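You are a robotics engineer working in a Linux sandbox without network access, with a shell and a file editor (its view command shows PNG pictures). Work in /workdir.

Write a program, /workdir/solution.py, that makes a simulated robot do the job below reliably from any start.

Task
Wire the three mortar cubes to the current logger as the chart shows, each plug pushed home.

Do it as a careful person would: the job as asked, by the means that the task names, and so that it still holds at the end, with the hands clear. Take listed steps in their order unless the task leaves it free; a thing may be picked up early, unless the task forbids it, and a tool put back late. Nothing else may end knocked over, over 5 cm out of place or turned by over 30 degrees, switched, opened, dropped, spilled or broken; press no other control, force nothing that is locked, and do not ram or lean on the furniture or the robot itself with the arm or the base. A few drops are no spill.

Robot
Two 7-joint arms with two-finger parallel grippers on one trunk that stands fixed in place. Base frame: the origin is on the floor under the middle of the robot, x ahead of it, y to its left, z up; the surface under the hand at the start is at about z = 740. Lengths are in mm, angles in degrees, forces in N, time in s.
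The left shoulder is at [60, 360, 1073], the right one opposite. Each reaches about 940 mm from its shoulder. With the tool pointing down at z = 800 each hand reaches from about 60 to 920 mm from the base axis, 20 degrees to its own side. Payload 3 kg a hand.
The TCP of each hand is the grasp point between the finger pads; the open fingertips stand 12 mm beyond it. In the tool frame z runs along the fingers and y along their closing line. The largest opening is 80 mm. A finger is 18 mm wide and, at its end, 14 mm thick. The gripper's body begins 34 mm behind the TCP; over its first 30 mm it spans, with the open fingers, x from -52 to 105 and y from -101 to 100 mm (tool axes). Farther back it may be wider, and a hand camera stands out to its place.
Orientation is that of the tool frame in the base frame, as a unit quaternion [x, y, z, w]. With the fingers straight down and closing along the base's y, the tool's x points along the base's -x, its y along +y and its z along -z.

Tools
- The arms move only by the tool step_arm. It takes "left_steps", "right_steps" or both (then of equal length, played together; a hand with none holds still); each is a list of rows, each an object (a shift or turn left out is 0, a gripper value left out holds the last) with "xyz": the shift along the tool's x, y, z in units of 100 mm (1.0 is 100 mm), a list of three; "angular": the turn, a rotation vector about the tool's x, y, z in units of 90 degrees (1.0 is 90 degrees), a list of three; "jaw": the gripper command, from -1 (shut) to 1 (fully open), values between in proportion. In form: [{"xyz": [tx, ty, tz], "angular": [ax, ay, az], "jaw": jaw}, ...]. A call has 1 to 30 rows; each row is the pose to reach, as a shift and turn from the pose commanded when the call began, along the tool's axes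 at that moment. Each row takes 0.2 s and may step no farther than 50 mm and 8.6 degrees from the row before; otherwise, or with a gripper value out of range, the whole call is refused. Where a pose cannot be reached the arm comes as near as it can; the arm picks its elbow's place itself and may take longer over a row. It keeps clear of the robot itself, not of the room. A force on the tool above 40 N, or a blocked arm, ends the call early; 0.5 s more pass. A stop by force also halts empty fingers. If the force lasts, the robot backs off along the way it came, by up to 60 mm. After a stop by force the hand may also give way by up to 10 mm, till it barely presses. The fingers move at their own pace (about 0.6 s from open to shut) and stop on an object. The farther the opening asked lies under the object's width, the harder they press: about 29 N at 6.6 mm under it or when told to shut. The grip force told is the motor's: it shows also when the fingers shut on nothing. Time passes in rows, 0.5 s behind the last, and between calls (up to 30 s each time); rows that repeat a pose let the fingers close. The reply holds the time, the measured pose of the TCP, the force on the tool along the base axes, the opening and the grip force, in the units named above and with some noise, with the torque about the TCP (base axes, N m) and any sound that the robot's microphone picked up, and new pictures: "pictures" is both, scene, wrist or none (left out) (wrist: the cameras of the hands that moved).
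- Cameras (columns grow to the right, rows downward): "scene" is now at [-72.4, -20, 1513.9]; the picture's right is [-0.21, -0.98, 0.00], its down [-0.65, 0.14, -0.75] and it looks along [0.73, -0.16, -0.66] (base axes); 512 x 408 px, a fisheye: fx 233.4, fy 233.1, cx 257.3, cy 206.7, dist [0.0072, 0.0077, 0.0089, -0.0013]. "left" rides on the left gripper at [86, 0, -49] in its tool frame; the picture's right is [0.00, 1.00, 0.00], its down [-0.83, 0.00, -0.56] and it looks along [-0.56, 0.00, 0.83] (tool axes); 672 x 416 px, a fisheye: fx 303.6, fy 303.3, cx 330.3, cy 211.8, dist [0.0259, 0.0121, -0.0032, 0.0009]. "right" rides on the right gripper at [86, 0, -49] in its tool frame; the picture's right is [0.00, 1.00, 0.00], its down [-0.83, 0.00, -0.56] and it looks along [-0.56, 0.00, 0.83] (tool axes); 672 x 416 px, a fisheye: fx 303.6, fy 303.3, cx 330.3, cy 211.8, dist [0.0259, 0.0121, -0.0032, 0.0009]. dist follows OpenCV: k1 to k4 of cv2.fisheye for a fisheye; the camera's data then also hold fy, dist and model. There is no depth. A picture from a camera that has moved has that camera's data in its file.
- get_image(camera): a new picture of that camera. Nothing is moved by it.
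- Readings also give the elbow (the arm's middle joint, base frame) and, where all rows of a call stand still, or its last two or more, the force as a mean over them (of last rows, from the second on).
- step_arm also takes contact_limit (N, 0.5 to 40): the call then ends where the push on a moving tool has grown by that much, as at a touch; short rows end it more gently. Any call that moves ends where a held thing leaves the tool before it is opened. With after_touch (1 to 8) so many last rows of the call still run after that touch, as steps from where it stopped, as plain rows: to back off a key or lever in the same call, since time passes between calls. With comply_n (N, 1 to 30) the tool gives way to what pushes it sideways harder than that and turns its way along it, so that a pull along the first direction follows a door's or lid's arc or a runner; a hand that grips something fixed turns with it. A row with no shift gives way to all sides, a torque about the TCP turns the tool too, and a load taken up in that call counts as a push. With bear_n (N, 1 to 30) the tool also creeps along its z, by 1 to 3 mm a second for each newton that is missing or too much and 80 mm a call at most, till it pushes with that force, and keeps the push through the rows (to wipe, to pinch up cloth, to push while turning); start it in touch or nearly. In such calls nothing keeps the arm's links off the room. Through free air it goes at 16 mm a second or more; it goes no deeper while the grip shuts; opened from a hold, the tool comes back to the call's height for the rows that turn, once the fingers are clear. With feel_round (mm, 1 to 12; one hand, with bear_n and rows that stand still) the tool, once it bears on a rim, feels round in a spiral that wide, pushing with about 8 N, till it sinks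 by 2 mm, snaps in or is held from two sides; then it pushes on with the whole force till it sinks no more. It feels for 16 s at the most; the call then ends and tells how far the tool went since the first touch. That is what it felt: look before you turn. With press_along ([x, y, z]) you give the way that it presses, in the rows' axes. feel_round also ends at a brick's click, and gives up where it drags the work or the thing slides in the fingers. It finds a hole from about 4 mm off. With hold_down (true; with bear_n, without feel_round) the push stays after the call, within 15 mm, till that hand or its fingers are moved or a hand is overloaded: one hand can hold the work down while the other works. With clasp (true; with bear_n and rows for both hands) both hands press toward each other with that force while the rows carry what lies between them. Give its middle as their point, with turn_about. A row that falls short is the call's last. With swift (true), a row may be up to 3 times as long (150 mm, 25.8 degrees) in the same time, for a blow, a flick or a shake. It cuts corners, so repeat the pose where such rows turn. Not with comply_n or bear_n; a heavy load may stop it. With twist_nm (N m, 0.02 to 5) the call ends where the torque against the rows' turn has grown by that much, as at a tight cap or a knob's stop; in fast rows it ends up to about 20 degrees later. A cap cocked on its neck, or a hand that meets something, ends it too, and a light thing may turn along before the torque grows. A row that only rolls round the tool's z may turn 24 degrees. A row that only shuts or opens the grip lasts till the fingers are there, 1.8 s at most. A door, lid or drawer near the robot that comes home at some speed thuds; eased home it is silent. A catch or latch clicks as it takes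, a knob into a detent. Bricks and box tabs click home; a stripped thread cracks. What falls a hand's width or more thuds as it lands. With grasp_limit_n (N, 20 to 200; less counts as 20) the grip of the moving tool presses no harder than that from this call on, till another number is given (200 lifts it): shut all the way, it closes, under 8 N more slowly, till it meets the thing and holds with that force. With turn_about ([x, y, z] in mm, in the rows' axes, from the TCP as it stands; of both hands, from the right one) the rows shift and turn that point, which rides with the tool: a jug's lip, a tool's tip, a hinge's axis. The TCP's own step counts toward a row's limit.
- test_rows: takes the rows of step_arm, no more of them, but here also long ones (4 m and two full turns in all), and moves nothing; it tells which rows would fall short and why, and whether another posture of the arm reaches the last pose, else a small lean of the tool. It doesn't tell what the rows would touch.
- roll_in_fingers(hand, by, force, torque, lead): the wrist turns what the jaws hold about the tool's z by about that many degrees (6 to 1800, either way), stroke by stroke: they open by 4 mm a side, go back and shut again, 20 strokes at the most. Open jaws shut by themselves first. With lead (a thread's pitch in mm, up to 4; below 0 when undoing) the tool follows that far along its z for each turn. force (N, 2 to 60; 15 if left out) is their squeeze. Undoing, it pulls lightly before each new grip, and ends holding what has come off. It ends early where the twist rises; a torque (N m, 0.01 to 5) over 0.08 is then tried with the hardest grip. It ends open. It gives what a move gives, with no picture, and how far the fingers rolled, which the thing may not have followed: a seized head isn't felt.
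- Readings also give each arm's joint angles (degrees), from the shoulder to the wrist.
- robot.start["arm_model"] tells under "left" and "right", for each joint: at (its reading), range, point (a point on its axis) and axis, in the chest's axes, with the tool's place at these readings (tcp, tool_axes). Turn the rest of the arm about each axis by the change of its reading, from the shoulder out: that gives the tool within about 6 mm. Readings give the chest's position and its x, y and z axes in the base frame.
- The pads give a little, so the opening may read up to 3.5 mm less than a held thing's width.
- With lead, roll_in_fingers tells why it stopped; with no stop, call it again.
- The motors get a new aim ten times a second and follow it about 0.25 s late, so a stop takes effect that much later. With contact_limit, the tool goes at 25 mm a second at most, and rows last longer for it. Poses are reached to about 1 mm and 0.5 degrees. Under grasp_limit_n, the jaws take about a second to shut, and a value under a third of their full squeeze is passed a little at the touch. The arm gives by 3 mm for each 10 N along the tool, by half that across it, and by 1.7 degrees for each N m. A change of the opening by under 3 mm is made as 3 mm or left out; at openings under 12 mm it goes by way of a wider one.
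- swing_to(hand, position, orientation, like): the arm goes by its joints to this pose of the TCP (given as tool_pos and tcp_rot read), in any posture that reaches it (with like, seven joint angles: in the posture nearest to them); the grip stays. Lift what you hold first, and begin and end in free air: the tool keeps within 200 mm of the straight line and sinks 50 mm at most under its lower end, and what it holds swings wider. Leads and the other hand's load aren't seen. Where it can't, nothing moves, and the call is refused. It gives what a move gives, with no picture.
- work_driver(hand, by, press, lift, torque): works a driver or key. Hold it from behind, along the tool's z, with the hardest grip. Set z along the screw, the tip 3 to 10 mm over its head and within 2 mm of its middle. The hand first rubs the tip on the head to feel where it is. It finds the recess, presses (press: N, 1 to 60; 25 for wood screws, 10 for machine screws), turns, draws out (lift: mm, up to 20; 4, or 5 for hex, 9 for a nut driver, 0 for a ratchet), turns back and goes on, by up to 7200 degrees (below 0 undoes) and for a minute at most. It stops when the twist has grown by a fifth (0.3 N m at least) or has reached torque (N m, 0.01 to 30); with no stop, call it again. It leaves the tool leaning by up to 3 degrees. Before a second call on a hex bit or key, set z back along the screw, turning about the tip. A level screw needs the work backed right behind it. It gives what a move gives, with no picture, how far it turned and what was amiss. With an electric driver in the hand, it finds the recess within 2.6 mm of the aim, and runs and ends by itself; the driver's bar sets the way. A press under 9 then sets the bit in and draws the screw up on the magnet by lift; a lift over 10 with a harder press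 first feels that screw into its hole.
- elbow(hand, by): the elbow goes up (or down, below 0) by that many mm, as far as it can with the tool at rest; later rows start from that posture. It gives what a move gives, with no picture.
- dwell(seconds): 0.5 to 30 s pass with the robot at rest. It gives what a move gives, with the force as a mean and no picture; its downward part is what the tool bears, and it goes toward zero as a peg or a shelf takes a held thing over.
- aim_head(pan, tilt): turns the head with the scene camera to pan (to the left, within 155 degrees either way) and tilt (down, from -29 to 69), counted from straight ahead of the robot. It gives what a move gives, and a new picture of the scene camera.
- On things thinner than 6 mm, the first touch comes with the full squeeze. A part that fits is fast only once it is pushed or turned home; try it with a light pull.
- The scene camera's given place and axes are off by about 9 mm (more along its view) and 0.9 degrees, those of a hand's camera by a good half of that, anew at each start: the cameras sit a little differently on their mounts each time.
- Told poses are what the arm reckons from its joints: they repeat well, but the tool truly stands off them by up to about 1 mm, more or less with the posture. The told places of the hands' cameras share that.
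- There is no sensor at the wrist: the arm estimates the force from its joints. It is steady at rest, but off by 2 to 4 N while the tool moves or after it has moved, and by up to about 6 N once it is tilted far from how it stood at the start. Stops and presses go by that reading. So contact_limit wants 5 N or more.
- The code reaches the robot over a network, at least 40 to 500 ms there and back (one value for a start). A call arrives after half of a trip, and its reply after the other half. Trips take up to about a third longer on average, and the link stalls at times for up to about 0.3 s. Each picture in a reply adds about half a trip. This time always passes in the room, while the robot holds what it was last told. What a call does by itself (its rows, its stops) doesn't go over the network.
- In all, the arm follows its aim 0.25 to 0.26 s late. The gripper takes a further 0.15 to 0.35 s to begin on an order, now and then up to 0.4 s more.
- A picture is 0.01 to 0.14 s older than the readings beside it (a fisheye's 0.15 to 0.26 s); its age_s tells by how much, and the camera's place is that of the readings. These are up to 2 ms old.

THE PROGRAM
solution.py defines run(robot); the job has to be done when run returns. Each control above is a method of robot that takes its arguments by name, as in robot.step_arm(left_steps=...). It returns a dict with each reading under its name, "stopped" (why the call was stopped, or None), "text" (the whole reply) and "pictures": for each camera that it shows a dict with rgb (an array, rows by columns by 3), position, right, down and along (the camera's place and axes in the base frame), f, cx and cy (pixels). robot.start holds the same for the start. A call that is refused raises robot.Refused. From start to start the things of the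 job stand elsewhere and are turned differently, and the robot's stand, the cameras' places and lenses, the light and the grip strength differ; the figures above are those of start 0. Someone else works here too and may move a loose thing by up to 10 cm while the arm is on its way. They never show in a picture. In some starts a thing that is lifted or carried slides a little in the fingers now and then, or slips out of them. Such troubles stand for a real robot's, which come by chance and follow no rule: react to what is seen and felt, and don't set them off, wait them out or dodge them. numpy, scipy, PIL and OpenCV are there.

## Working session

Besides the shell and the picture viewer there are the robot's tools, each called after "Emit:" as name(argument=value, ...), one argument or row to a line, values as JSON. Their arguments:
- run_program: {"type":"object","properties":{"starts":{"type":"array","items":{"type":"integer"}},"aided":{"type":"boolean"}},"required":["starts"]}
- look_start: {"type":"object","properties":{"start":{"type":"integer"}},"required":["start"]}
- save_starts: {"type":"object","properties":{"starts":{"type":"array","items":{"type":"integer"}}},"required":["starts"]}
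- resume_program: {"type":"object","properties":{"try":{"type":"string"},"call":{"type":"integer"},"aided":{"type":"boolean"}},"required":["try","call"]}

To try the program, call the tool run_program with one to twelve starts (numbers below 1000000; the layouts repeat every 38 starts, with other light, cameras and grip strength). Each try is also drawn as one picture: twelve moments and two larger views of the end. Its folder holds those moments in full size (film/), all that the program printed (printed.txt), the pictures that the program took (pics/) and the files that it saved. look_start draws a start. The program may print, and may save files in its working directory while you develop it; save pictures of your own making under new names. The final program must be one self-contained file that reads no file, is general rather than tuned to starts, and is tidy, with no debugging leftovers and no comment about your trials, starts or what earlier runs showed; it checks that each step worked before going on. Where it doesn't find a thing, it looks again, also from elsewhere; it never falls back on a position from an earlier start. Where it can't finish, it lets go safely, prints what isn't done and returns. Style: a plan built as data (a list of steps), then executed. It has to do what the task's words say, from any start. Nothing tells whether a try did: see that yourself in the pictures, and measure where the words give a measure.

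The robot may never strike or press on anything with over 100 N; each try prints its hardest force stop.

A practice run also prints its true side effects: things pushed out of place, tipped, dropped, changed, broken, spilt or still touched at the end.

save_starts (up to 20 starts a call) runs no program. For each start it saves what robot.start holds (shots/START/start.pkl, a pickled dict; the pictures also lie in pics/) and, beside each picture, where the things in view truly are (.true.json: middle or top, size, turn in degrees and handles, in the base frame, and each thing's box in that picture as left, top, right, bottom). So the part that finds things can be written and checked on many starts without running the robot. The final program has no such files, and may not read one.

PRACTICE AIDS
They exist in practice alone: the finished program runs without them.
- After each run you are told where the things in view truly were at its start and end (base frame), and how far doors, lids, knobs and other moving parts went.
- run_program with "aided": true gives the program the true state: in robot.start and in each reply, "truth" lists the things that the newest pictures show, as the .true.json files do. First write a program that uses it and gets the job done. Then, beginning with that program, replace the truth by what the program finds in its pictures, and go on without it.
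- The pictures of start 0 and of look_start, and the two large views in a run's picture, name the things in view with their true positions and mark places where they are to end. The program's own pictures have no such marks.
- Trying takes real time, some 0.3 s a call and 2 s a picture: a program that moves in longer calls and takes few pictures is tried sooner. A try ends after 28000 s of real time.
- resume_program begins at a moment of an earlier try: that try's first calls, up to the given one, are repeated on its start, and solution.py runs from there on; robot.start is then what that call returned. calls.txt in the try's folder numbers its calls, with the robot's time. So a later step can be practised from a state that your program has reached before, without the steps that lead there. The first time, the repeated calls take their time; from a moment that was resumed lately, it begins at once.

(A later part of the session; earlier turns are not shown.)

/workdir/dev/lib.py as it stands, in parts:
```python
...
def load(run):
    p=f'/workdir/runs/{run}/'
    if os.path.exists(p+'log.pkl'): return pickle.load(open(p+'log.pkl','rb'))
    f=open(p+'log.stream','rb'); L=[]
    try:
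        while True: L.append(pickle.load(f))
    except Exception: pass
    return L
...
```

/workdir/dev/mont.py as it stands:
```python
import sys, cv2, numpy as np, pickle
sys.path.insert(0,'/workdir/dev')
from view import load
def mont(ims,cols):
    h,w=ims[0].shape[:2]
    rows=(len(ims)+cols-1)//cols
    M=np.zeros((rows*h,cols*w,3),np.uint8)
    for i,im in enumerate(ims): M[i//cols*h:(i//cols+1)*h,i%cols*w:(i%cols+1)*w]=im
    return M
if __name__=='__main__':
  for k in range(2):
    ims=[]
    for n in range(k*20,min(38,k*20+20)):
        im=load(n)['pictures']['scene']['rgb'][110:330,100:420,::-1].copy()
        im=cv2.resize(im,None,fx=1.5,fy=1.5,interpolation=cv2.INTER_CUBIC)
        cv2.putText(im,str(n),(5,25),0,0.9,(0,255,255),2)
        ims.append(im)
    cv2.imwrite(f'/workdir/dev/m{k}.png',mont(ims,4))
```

Emit:
run_program(
  starts=[114595,973076,487593,15223,339146,832060,426810,657118,949279,846031],
)

```text
start 114595: the program ran to its end; ended at 1530 s after 523 calls; force stops 0; side effects: none; picture: runs/032_start114595/film.png
truly, at the start (base frame, mm): red lead middle [615.0, 288.0, 743.0]; red plug middle [519.0, 119.0, 746.0], turned -24.0 degrees; red plug middle [557.0, 104.0, 746.0], turned -22.0 degrees; black lead middle [662.0, 255.0, 743.0]; black plug middle [605.0, 77.0, 746.0], turned -27.0 degrees; black plug middle [644.0, 60.0, 746.0], turned -7.0 degrees; red lead middle [760.0, 231.0, 742.0]; red plug middle [705.0, 56.0, 746.0], turned -25.0 degrees; red plug middle [742.0, 39.0, 746.0], turned -29.0 degrees; black lead middle [516.0, -202.0, 742.0]; black plug middle [520.0, -9.0, 746.0], turned -7.0 degrees; black plug middle [560.0, -14.0, 746.0], turned -7.0 degrees; red lead middle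 [571.0, -286.0, 742.0]; red plug middle [597.0, -95.0, 746.0], turned -13.0 degrees; red plug middle [636.0, -104.0, 746.0], turned -13.0 degrees; black lead middle [734.0, -284.0, 742.0]
truly, at the end (base frame, mm): red lead middle [675.0, 227.0, 778.0]; red plug middle [804.0, 34.0, 780.0], turned -86.0 degrees; red plug middle [799.0, 388.0, 800.0], turned 98.0 degrees; black lead middle [689.0, 189.0, 776.0]; black plug middle [805.0, -10.0, 780.0], turned -84.0 degrees; black plug middle [803.0, 345.0, 800.0], turned 100.0 degrees; red lead middle [704.0, 161.0, 754.0]; red plug middle [805.0, -60.0, 780.0], turned -90.0 degrees; red plug middle [805.0, 266.0, 800.0], turned 90.0 degrees; black lead middle [641.0, 37.0, 757.0]; black plug middle [805.0, 222.0, 800.0], turned -85.0 degrees; black plug middle [805.0, -104.0, 780.0], turned -86.0 degrees; red lead middle [640.0, -31.0, 757.0]; red plug middle [804.0, 128.0, 780.0], turned 57.0 degrees; red plug middle [805.0, -200.0, 800.0], turned -79.0 degrees; black lead middle [724.0, -53.0, 754.0]
all six leads are plugged home

start 973076: the program ran to its end; ended at 1325 s after 483 calls; force stops 0; side effects: none; picture: runs/032_start973076/film.png
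truly, at the start (base frame, mm): red lead middle [471.0, 226.0, 742.0]; red plug middle [394.0, 49.0, 746.0], turned -17.0 degrees; red plug middle [432.0, 37.0, 746.0], turned -13.0 degrees; black lead middle [385.0, 128.0, 743.0]; black plug middle [414.0, -57.0, 746.0], turned 13.0 degrees; black plug middle [453.0, -47.0, 746.0], turned 13.0 degrees; red lead middle [564.0, 152.0, 742.0]; red plug middle [509.0, -34.0, 746.0], turned -10.0 degrees; red plug middle [548.0, -41.0, 746.0], turned -10.0 degrees; black lead middle [440.0, -323.0, 742.0]; black plug middle [388.0, -137.0, 746.0], turned 10.0 degrees; black plug middle [427.0, -130.0, 746.0], turned 10.0 degrees; red lead middle [535.0, -434.0, 742.0]; red plug middle [476.0, -249.0, 746.0], turned 12.0 degrees; red plug middle [515.0, -241.0, 746.0], turned 17.0 degrees; black lead middle [564.0, -302.0, 744.0]
truly, at the end (base frame, mm): red lead middle [505.0, 144.0, 758.0]; red plug middle [654.0, -52.0, 780.0], turned -93.0 degrees; red plug middle [654.0, 349.0, 800.0], turned 96.0 degrees; black lead middle [523.0, 120.0, 757.0]; black plug middle [654.0, -96.0, 780.0], turned 162.0 degrees; black plug middle [655.0, 305.0, 800.0], turned 91.0 degrees; red lead middle [509.0, 12.0, 754.0]; red plug middle [655.0, -146.0, 780.0], turned -93.0 degrees; red plug middle [654.0, 164.0, 800.0], turned 90.0 degrees; black lead middle [487.0, -165.0, 757.0]; black plug middle [655.0, -2.0, 780.0], turned -103.0 degrees; black plug middle [655.0, -322.0, 800.0], turned -86.0 degrees; red lead middle [490.0, -138.0, 755.0]; red plug middle [655.0, 42.0, 780.0], turned -87.0 degrees; red plug middle [655.0, -278.0, 800.0], turned -85.0 degrees; black lead middle [533.0, 49.0, 757.0]
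all six leads are plugged home

start 487593: the program ran to its end; ended at 1371 s after 490 calls; force stops 0; side effects: none; picture: runs/032_start487593/film.png
truly, at the start (base frame, mm): red lead middle [511.0, 369.0, 742.0]; red plug middle [493.0, 176.0, 746.0], turned 1.0 degrees; red plug middle [533.0, 177.0, 746.0], turned 1.0 degrees; black lead middle [637.0, 343.0, 742.0]; black plug middle [612.0, 152.0, 746.0], turned -1.0 degrees; black plug middle [652.0, 151.0, 746.0], turned -1.0 degrees; red lead middle [645.0, 249.0, 742.0]; red plug middle [641.0, 54.0, 746.0], turned 20.0 degrees; red plug middle [679.0, 66.0, 746.0], turned 20.0 degrees; black lead middle [442.0, -165.0, 740.0]; black plug middle [480.0, 25.0, 746.0], turned -16.0 degrees; black plug middle [518.0, 13.0, 746.0], turned -17.0 degrees; red lead middle [628.0, -296.0, 742.0]; red plug middle [562.0, -114.0, 746.0], turned 14.0 degrees; red plug middle [601.0, -104.0, 746.0], turned 14.0 degrees; black lead middle [715.0, -213.0, 742.0]
truly, at the end (base frame, mm): red lead middle [594.0, 233.0, 763.0]; red plug middle [755.0, 48.0, 780.0], turned -89.0 degrees; red plug middle [755.0, 406.0, 800.0], turned -92.0 degrees; black lead middle [623.0, 189.0, 759.0]; black plug middle [755.0, 5.0, 780.0], turned -94.0 degrees; black plug middle [755.0, 362.0, 800.0], turned 90.0 degrees; red lead middle [591.0, 121.0, 754.0]; red plug middle [755.0, -45.0, 780.0], turned 100.0 degrees; red plug middle [755.0, 268.0, 800.0], turned -98.0 degrees; black lead middle [583.0, 66.0, 761.0]; black plug middle [755.0, 224.0, 800.0], turned 74.0 degrees; black plug middle [755.0, -90.0, 780.0], turned -77.0 degrees; red lead middle [634.0, -21.0, 756.0]; red plug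 middle [755.0, 142.0, 780.0], turned -89.0 degrees; red plug middle [755.0, -193.0, 800.0], turned 80.0 degrees; black lead middle [589.0, -74.0, 755.0]
all six leads are plugged home

start 15223: the program ran to its end; ended at 1655 s after 607 calls; force stops 0; side effects: none; picture: runs/032_start15223/film.png
truly, at the start (base frame, mm): red lead middle [558.0, 354.0, 742.0]; red plug middle [554.0, 160.0, 746.0], turned 5.0 degrees; red plug middle [594.0, 164.0, 746.0], turned 92.0 degrees; black lead middle [626.0, 275.0, 742.0]; black plug middle [585.0, 87.0, 746.0], turned 0.0 degrees; black plug middle [625.0, 84.0, 746.0], turned -2.0 degrees; red lead middle [714.0, 333.0, 742.0]; red plug middle [685.0, 149.0, 746.0], turned -14.0 degrees; red plug middle [723.0, 138.0, 746.0], turned -14.0 degrees; black lead middle [440.0, -248.0, 650.0]; black plug middle [524.0, -143.0, 746.0], turned 139.0 degrees; black plug middle [561.0, -187.0, 746.0], turned 128.0 degrees; red lead middle [714.0, -137.0, 742.0]; red plug middle [712.0, 57.0, 746.0], turned -5.0 degrees; red plug middle [752.0, 53.0, 746.0], turned -5.0 degrees; black lead middle [563.0, -184.0, 742.0]
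truly, at the end (base frame, mm): red lead middle [642.0, 221.0, 757.0]; red plug middle [805.0, 36.0, 780.0], turned 144.0 degrees; red plug middle [798.0, 415.0, 800.0], turned 102.0 degrees; black lead middle [684.0, 190.0, 762.0]; black plug middle [805.0, -8.0, 780.0], turned -158.0 degrees; black plug middle [803.0, 371.0, 800.0], turned 96.0 degrees; red lead middle [639.0, 87.0, 756.0]; red plug middle [805.0, -58.0, 780.0], turned -91.0 degrees; red plug middle [801.0, 264.0, 800.0], turned 99.0 degrees; black lead middle [715.0, -68.0, 765.0]; black plug middle [805.0, 86.0, 780.0], turned 90.0 degrees; black plug middle [805.0, -244.0, 800.0], turned 90.0 degrees; red lead middle [665.0, -31.0, 757.0]; red plug middle [805.0, 130.0, 780.0], turned -90.0 degrees; red plug middle [805.0, -200.0, 800.0], turned -86.0 degrees; black lead middle [639.0, 65.0, 756.0]
all six leads are plugged home

start 339146: the program ran to its end; ended at 1370 s after 526 calls; force stops 2, the hardest at 40 N; side effects: none; picture: runs/032_start339146/film.png
truly, at the start (base frame, mm): red lead middle [459.0, 241.0, 742.0]; red plug middle [410.0, 54.0, 746.0], turned -9.0 degrees; red plug middle [450.0, 48.0, 746.0], turned -8.0 degrees; black lead middle [532.0, 231.0, 743.0]; black plug middle [528.0, 35.0, 746.0], turned 7.0 degrees; black plug middle [570.0, 45.0, 746.0], turned 1.0 degrees; red lead middle [581.0, 166.0, 743.0]; red plug middle [640.0, -17.0, 746.0], turned 21.0 degrees; red plug middle [678.0, -2.0, 746.0], turned 24.0 degrees; black lead middle [339.0, -282.0, 646.0]; black plug middle [425.0, -181.0, 746.0], turned 143.0 degrees; black plug middle [447.0, -212.0, 746.0], turned 139.0 degrees; red lead middle [517.0, -241.0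, 742.0]; red plug middle [513.0, -46.0, 746.0], turned -18.0 degrees; red plug middle [551.0, -59.0, 746.0], turned -18.0 degrees; black lead middle [632.0, -397.0, 742.0]
truly, at the end (base frame, mm): red lead middle [543.0, 122.0, 761.0]; red plug middle [704.0, -61.0, 780.0], turned 103.0 degrees; red plug middle [705.0, 299.0, 800.0], turned 91.0 degrees; black lead middle [553.0, 103.0, 760.0]; black plug middle [705.0, -105.0, 780.0], turned -90.0 degrees; black plug middle [705.0, 255.0, 800.0], turned -90.0 degrees; red lead middle [572.0, 71.0, 756.0]; red plug middle [703.0, -155.0, 780.0], turned -98.0 degrees; red plug middle [704.0, 160.0, 800.0], turned 90.0 degrees; black lead middle [637.0, -220.0, 772.0]; black plug middle [704.0, -11.0, 780.0], turned 82.0 degrees; black plug middle [704.0, -331.0, 800.0], turned -85.0 degrees; red lead middle [539.0, -142.0, 758.0]; red plug middle [705.0, 33.0, 780.0], turned 88.0 degrees; red plug middle [705.0, -286.0, 800.0], turned -88.0 degrees; black lead middle [556.0, -94.0, 758.0]
all six leads are plugged home

start 832060: the program ran to its end; ended at 1391 s after 513 calls; force stops 2, the hardest at 78 N; side effects: none; picture: runs/032_start832060/film.png
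truly, at the start (base frame, mm): red lead middle [521.0, 273.0, 742.0]; red plug middle [468.0, 87.0, 746.0], turned -10.0 degrees; red plug middle [508.0, 80.0, 746.0], turned -10.0 degrees; black lead middle [638.0, 364.0, 743.0]; black plug middle [669.0, 179.0, 746.0], turned 7.0 degrees; black plug middle [570.0, 190.0, 746.0], turned -33.0 degrees; red lead middle [693.0, 276.0, 742.0]; red plug middle [614.0, 105.0, 746.0], turned -23.0 degrees; red plug middle [649.0, 85.0, 746.0], turned -14.0 degrees; black lead middle [406.0, -246.0, 682.0]; black plug middle [491.0, -115.0, 746.0], turned 149.0 degrees; black plug middle [523.0, -138.0, 746.0], turned 136.0 degrees; red lead middle [599.0, -182.0, 742.0]; red plug middle [546.0, 4.0, 746.0], turned 10.0 degrees; red plug middle [585.0, 11.0, 746.0], turned 10.0 degrees; black lead middle [694.0, -199.0, 742.0]
truly, at the end (base frame, mm): red lead middle [587.0, 120.0, 757.0]; red plug middle [755.0, -55.0, 780.0], turned 143.0 degrees; red plug middle [754.0, 262.0, 800.0], turned 90.0 degrees; black lead middle [636.0, 184.0, 763.0]; black plug middle [755.0, 358.0, 800.0], turned 94.0 degrees; black plug middle [755.0, -5.0, 780.0], turned 93.0 degrees; red lead middle [652.0, 217.0, 762.0]; red plug middle [755.0, 39.0, 780.0], turned -163.0 degrees; red plug middle [755.0, 402.0, 800.0], turned 91.0 degrees; black lead middle [611.0, -75.0, 756.0]; black plug middle [754.0, 89.0, 780.0], turned -91.0 degrees; black plug middle [755.0, -237.0, 800.0], turned 90.0 degrees; red lead middle [593.0, -33.0, 758.0]; red plug middle [755.0, 133.0, 780.0], turned -90.0 degrees; red plug middle [755.0, -193.0, 800.0], turned -89.0 degrees; black lead middle [591.0, 91.0, 756.0]
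all six leads are plugged home

start 426810: the program ran to its end; ended at 1314 s after 526 calls; force stops 3, the hardest at 45 N; side effects: none; picture: runs/032_start426810/film.png
truly, at the start (base frame, mm): red lead middle [394.0, 353.0, 742.0]; red plug middle [389.0, 160.0, 746.0], turned 5.0 degrees; red plug middle [429.0, 163.0, 746.0], turned 43.0 degrees; black lead middle [453.0, 232.0, 742.0]; black plug middle [424.0, 41.0, 746.0], turned 22.0 degrees; black plug middle [462.0, 54.0, 746.0], turned 21.0 degrees; red lead middle [539.0, 263.0, 742.0]; red plug middle [540.0, 70.0, 746.0], turned 6.0 degrees; red plug middle [580.0, 74.0, 746.0], turned 6.0 degrees; black lead middle [475.0, -322.0, 744.0]; black plug middle [440.0, -129.0, 746.0], turned -1.0 degrees; black plug middle [477.0, -134.0, 746.0], turned -81.0 degrees; red lead middle [444.0, -228.0, 743.0]; red plug middle [417.0, -37.0, 746.0], turned 2.0 degrees; red plug middle [456.0, -35.0, 746.0], turned 1.0 degrees; black lead middle [465.0, -284.0, 745.0]
truly, at the end (base frame, mm): red lead middle [517.0, 224.0, 763.0]; red plug middle [655.0, 44.0, 780.0], turned 133.0 degrees; red plug middle [654.0, 409.0, 800.0], turned 90.0 degrees; black lead middle [515.0, 188.0, 760.0]; black plug middle [655.0, 0.0, 780.0], turned 91.0 degrees; black plug middle [655.0, 365.0, 800.0], turned 90.0 degrees; red lead middle [557.0, 181.0, 766.0]; red plug middle [655.0, -49.0, 780.0], turned 94.0 degrees; red plug middle [654.0, 253.0, 800.0], turned 100.0 degrees; black lead middle [488.0, 28.0, 755.0]; black plug middle [653.0, 209.0, 800.0], turned 78.0 degrees; black plug middle [655.0, -94.0, 780.0], turned -84.0 degrees; red lead middle [486.0, -28.0, 759.0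]; red plug middle [655.0, 138.0, 780.0], turned 80.0 degrees; red plug middle [655.0, -187.0, 800.0], turned -86.0 degrees; black lead middle [498.0, -103.0, 754.0]
all six leads are plugged home

start 657118: the program ran to its end; ended at 1477 s after 560 calls; force stops 1, the hardest at 40 N; side effects: none; picture: runs/032_start657118/film.png
truly, at the start (base frame, mm): red lead middle [542.0, 378.0, 743.0]; red plug middle [499.0, 190.0, 746.0], turned -7.0 degrees; red plug middle [539.0, 185.0, 746.0], turned 5.0 degrees; black lead middle [510.0, 233.0, 743.0]; black plug middle [551.0, 48.0, 746.0], turned 17.0 degrees; black plug middle [590.0, 60.0, 746.0], turned 17.0 degrees; red lead middle [624.0, 254.0, 743.0]; red plug middle [675.0, 68.0, 746.0], turned 19.0 degrees; red plug middle [713.0, 81.0, 746.0], turned 22.0 degrees; black lead middle [528.0, -284.0, 742.0]; black plug middle [481.0, -96.0, 746.0], turned 9.0 degrees; black plug middle [520.0, -90.0, 746.0], turned 9.0 degrees; red lead middle [632.0, -204.0, 744.0]; red plug middle [558.0, -26.0, 746.0], turned 16.0 degrees; red plug middle [596.0, -14.0, 746.0], turned 10.0 degrees; black lead middle [627.0, -207.0, 743.0]
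truly, at the end (base frame, mm): red lead middle [599.0, 222.0, 756.0]; red plug middle [754.0, 42.0, 780.0], turned -91.0 degrees; red plug middle [755.0, 391.0, 800.0], turned 93.0 degrees; black lead middle [588.0, 177.0, 755.0]; black plug middle [755.0, -2.0, 780.0], turned 98.0 degrees; black plug middle [754.0, 347.0, 800.0], turned -99.0 degrees; red lead middle [611.0, 161.0, 754.0]; red plug middle [755.0, -52.0, 780.0], turned -94.0 degrees; red plug middle [755.0, 266.0, 800.0], turned -99.0 degrees; black lead middle [599.0, 23.0, 760.0]; black plug middle [755.0, 222.0, 800.0], turned -170.0 degrees; black plug middle [755.0, -96.0, 780.0], turned 89.0 degrees; red lead middle [610.0, -22.0, 759.0]; red plug middle [755.0, 136.0, 780.0], turned -90.0 degrees; red plug middle [755.0, -173.0, 800.0], turned -90.0 degrees; black lead middle [617.0, -73.0, 754.0]
all six leads are plugged home

start 949279: the program ran to its end; ended at 1453 s after 558 calls; force stops 0; side effects: none; picture: runs/032_start949279/film.png
truly, at the start (base frame, mm): red lead middle [455.0, 171.0, 742.0]; red plug middle [413.0, -18.0, 746.0], turned -6.0 degrees; red plug middle [453.0, -23.0, 746.0], turned -6.0 degrees; black lead middle [630.0, 263.0, 743.0]; black plug middle [513.0, 108.0, 746.0], turned -16.0 degrees; black plug middle [550.0, 90.0, 746.0], turned -30.0 degrees; red lead middle [611.0, 199.0, 743.0]; red plug middle [621.0, 17.0, 746.0], turned 8.0 degrees; red plug middle [664.0, 3.0, 746.0], turned 10.0 degrees; black lead middle [420.0, -186.0, 741.0]; black plug middle [524.0, -23.0, 746.0], turned -38.0 degrees; black plug middle [556.0, -48.0, 746.0], turned -38.0 degrees; red lead middle [461.0, -433.0, 742.0]; red plug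 middle [518.0, -248.0, 746.0], turned -23.0 degrees; red plug middle [555.0, -264.0, 746.0], turned -23.0 degrees; black lead middle [659.0, -327.0, 742.0]
truly, at the end (base frame, mm): red lead middle [534.0, 17.0, 760.0]; red plug middle [704.0, -145.0, 780.0], turned -24.0 degrees; red plug middle [705.0, 170.0, 800.0], turned 94.0 degrees; black lead middle [591.0, 99.0, 760.0]; black plug middle [705.0, -95.0, 780.0], turned -95.0 degrees; black plug middle [705.0, 257.0, 800.0], turned 90.0 degrees; red lead middle [620.0, 131.0, 756.0]; red plug middle [705.0, -51.0, 780.0], turned 93.0 degrees; red plug middle [705.0, 301.0, 800.0], turned -90.0 degrees; black lead middle [534.0, -25.0, 757.0]; black plug middle [705.0, 126.0, 800.0], turned 23.0 degrees; black plug middle [705.0, -189.0, 780.0], turned 87.0 degrees; red lead middle [537.0, -136.0, 756.0]; red plug middle [705.0, 43.0, 780.0], turned -75.0 degrees; red plug middle [705.0, -275.0, 800.0], turned -88.0 degrees; black lead middle [545.0, -164.0, 756.0]
all six leads are plugged home

start 846031: the program ran to its end; ended at 1221 s after 430 calls; force stops 1, the hardest at 40 N; side effects: none; picture: runs/032_start846031/film.png
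truly, at the start (base frame, mm): red lead middle [436.0, 93.0, 642.0]; red plug middle [523.0, 2.0, 746.0], turned 45.0 degrees; red plug middle [546.0, 31.0, 746.0], turned 52.0 degrees; black lead middle [694.0, 255.0, 742.0]; black plug middle [600.0, 86.0, 746.0], turned -22.0 degrees; black plug middle [637.0, 70.0, 746.0], turned -24.0 degrees; red lead middle [638.0, 182.0, 745.0]; red plug middle [668.0, -1.0, 746.0], turned 16.0 degrees; red plug middle [706.0, 10.0, 746.0], turned 16.0 degrees; black lead middle [507.0, -270.0, 744.0]; black plug middle [508.0, -84.0, 746.0], turned -13.0 degrees; black plug middle [549.0, -75.0, 746.0], turned -5.0 degrees; red lead middle [542.0, -263.0, 742.0]; red plug middle [595.0, -77.0, 746.0], turned -18.0 degrees; red plug middle [631.0, -91.0, 746.0], turned -22.0 degrees; black lead middle [643.0, -306.0, 742.0]
truly, at the end (base frame, mm): red lead middle [636.0, 53.0, 755.0]; red plug middle [805.0, -105.0, 780.0], turned 95.0 degrees; red plug middle [805.0, 206.0, 800.0], turned 90.0 degrees; black lead middle [716.0, 134.0, 764.0]; black plug middle [805.0, -55.0, 780.0], turned -100.0 degrees; black plug middle [805.0, 287.0, 800.0], turned 90.0 degrees; red lead middle [715.0, 191.0, 768.0]; red plug middle [805.0, -11.0, 780.0], turned -106.0 degrees; red plug middle [805.0, 331.0, 800.0], turned 90.0 degrees; black lead middle [639.0, -112.0, 756.0]; black plug middle [805.0, 39.0, 780.0], turned -78.0 degrees; black plug middle [805.0, -279.0, 800.0], turned -30.0 degrees; red lead middle [636.0, -96.0, 759.0]; red plug middle [805.0, 83.0, 780.0], turned 81.0 degrees; red plug middle [805.0, -235.0, 800.0], turned -87.0 degrees; black lead middle [640.0, 39.0, 757.0]
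all six leads are plugged home
```

```bash
cd /workdir; cmp solution.py old/final_032.py && cmp solution.py runs/032_start832060/solution.py && echo same; ls runs/032_start832060 runs/032_start832060/film; ls runs/032_start832060/pics | tail -24; cat runs/032_start832060/printed.txt; grep -v -E "^[0-9]+ [0-9.]+ s [a-z_]+$" runs/032_start832060/calls.txt | head; for r in runs/032_*; do echo $r $(ls -t --time-style=+%H:%M -l $r/pics | sed -n 2p | awk '{print $6}'); done
```

```text
same
runs/032_start832060:
calls.txt
film
film.png
pics
printed.txt
solution.py

runs/032_start832060/film:
00_0s.png
01_46s.png
02_90s.png
03_160s.png
04_227s.png
05_323s.png
06_454s.png
07_627s.png
08_823s.png
09_1016s.png
10_1197s.png
11_1391s.png
517_left.json
517_left.png
534_left.json
534_left.png
534_right.json
534_right.png
536_left.json
536_left.png
538_left.json
538_left.png
548_left.json
548_left.png
549_left.json
549_left.png
550_left.json
550_left.png
563_left.json
563_left.png
564_left.json
564_left.png
565_left.json
565_left.png
569_right.json
569_right.png
all six leads are plugged home
runs/032_start114595 00:00
runs/032_start15223 00:00
runs/032_start339146 00:00
runs/032_start426810 00:00
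runs/032_start487593 00:00
runs/032_start657118 00:00
runs/032_start832060 00:00
runs/032_start846031 00:00
runs/032_start949279 00:00
runs/032_start973076 00:00
```

View /workdir/runs/032_start832060/film.png

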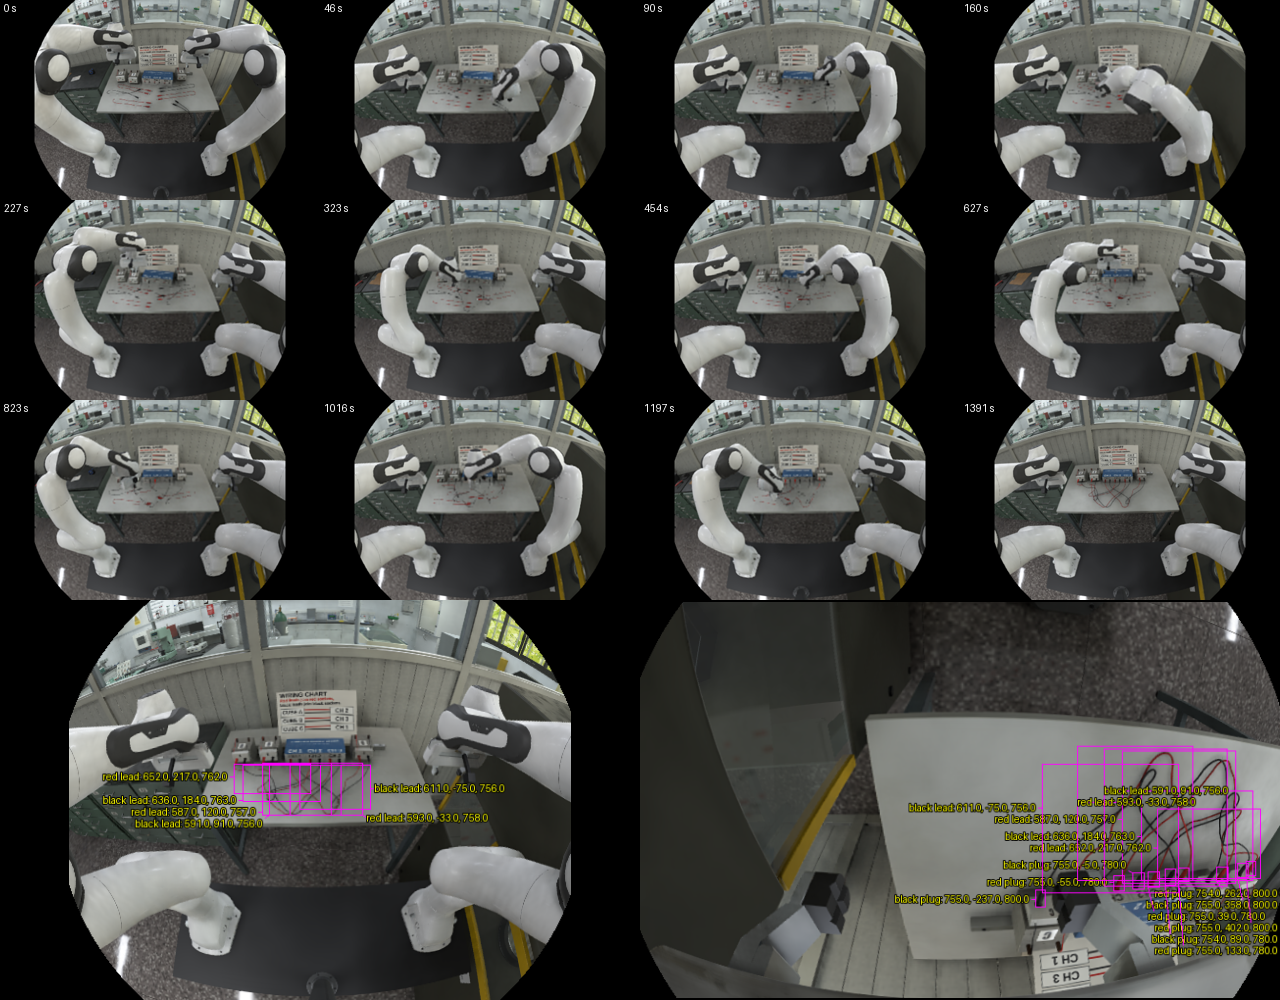

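```bash
cd /workdir/dev; cat > fin.py <<'EOF'
import glob, os, sys, cv2, numpy as np
runs=sorted(glob.glob('/workdir/runs/032_*'))
for part,name in ((runs[:5],'m0'),(runs[5:],'m1')):
    rows=[]
    for r in part:
        P=sorted(glob.glob(r+'/pics/*_*.png'),key=lambda p:int(os.path.basename(p).split('_')[0]))[-4:]
        row=[]
        for k,p in enumerate(P):
            im=np.ascontiguousarray(cv2.imread(p)[::-1,::-1][70:290,(150 if k==0 else 240):(530 if k==0 else 440)])
            im=cv2.resize(im,None,fx=1.4,fy=1.4,interpolation=cv2.INTER_CUBIC)
            cv2.putText(im,(r.split('start')[1]+' ' if k==0 else '')+os.path.basename(p)[:-4],(5,300),0,0.55,(0,255,255),1); row.append(im)
        rows.append(np.hstack(row))
    cv2.imwrite(name+'.png',np.vstack(rows))
EOF
python3 fin.py; grep -h -o -E "hardest[^;]*" ../runs/0{2[3-7],3*}_*/printed.txt | head -3; python3 - <<'EOF'
from lib import *
import re
for r in sorted(glob.glob('/workdir/runs/02[3-7]_*')+glob.glob('/workdir/runs/031_*')):
    run=os.path.basename(r)
    try: L=load(run)
    except Exception: continue
    for c,(n,kw,rep) in enumerate(L):
        m=re.search(r'passed its limit at (\d+)',str(rep.get('stopped')))
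        if m and int(m[1])>45:
            rows=kw.get('left_steps') or kw.get('right_steps') or []
            print(run,c+1,m[1],n,{k:v for k,v in kw.items() if 'steps' not in k and k not in('pictures','press_along')},len(rows),'last',rows[-1] if rows else None, str(rep['stopped'])[:32])
EOF
```

```text
023_start44 343 160 step_arm {} 5 last {'xyz': [0.10960488741540494, -0.0013406943021538223, 1.5674864525729353], 'angular': [0.0006860584347749582, 0.0002012987658697748, -0.00017264566894311997], 'jaw': -0.625} stopped in row 5 (left hand): th
023_start58 529 56 step_arm {'bear_n': 29.0, 'comply_n': 1.0} 12 last {'xyz': [0.0, 0.0, 0.0], 'angular': [1.3389498089577509e-17, 1.0192745461420213e-16, 8.805538374424779e-17]} stopped in row 6 (left hand): th
023_start58 678 86 step_arm {} 3 last {'xyz': [0.029519437051423684, -0.0002979124191366301, 0.42929061355117454], 'angular': [3.872644065454641e-17, -7.942851795661685e-17, -1.4095706815728067e-16]} stopped in row 3 (left hand): th
023_start58 1056 125 step_arm {} 7 last {'xyz': [-0.6551151963399967, 0.9366825925978864, 1.7554116446589894], 'angular': [-0.0027217090816279727, -0.2442370302138944, 0.022192837482573866], 'jaw': -0.625} stopped in row 7 (left hand): th
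023_start58 1093 164 step_arm {} 8 last {'xyz': [-0.7204303431896122, 0.25712305171274935, 1.735947718589391], 'angular': [-0.028196722226937056, -0.24157849148634014, 0.2329988656177971], 'jaw': -0.625} stopped in row 8 (left hand): th
```

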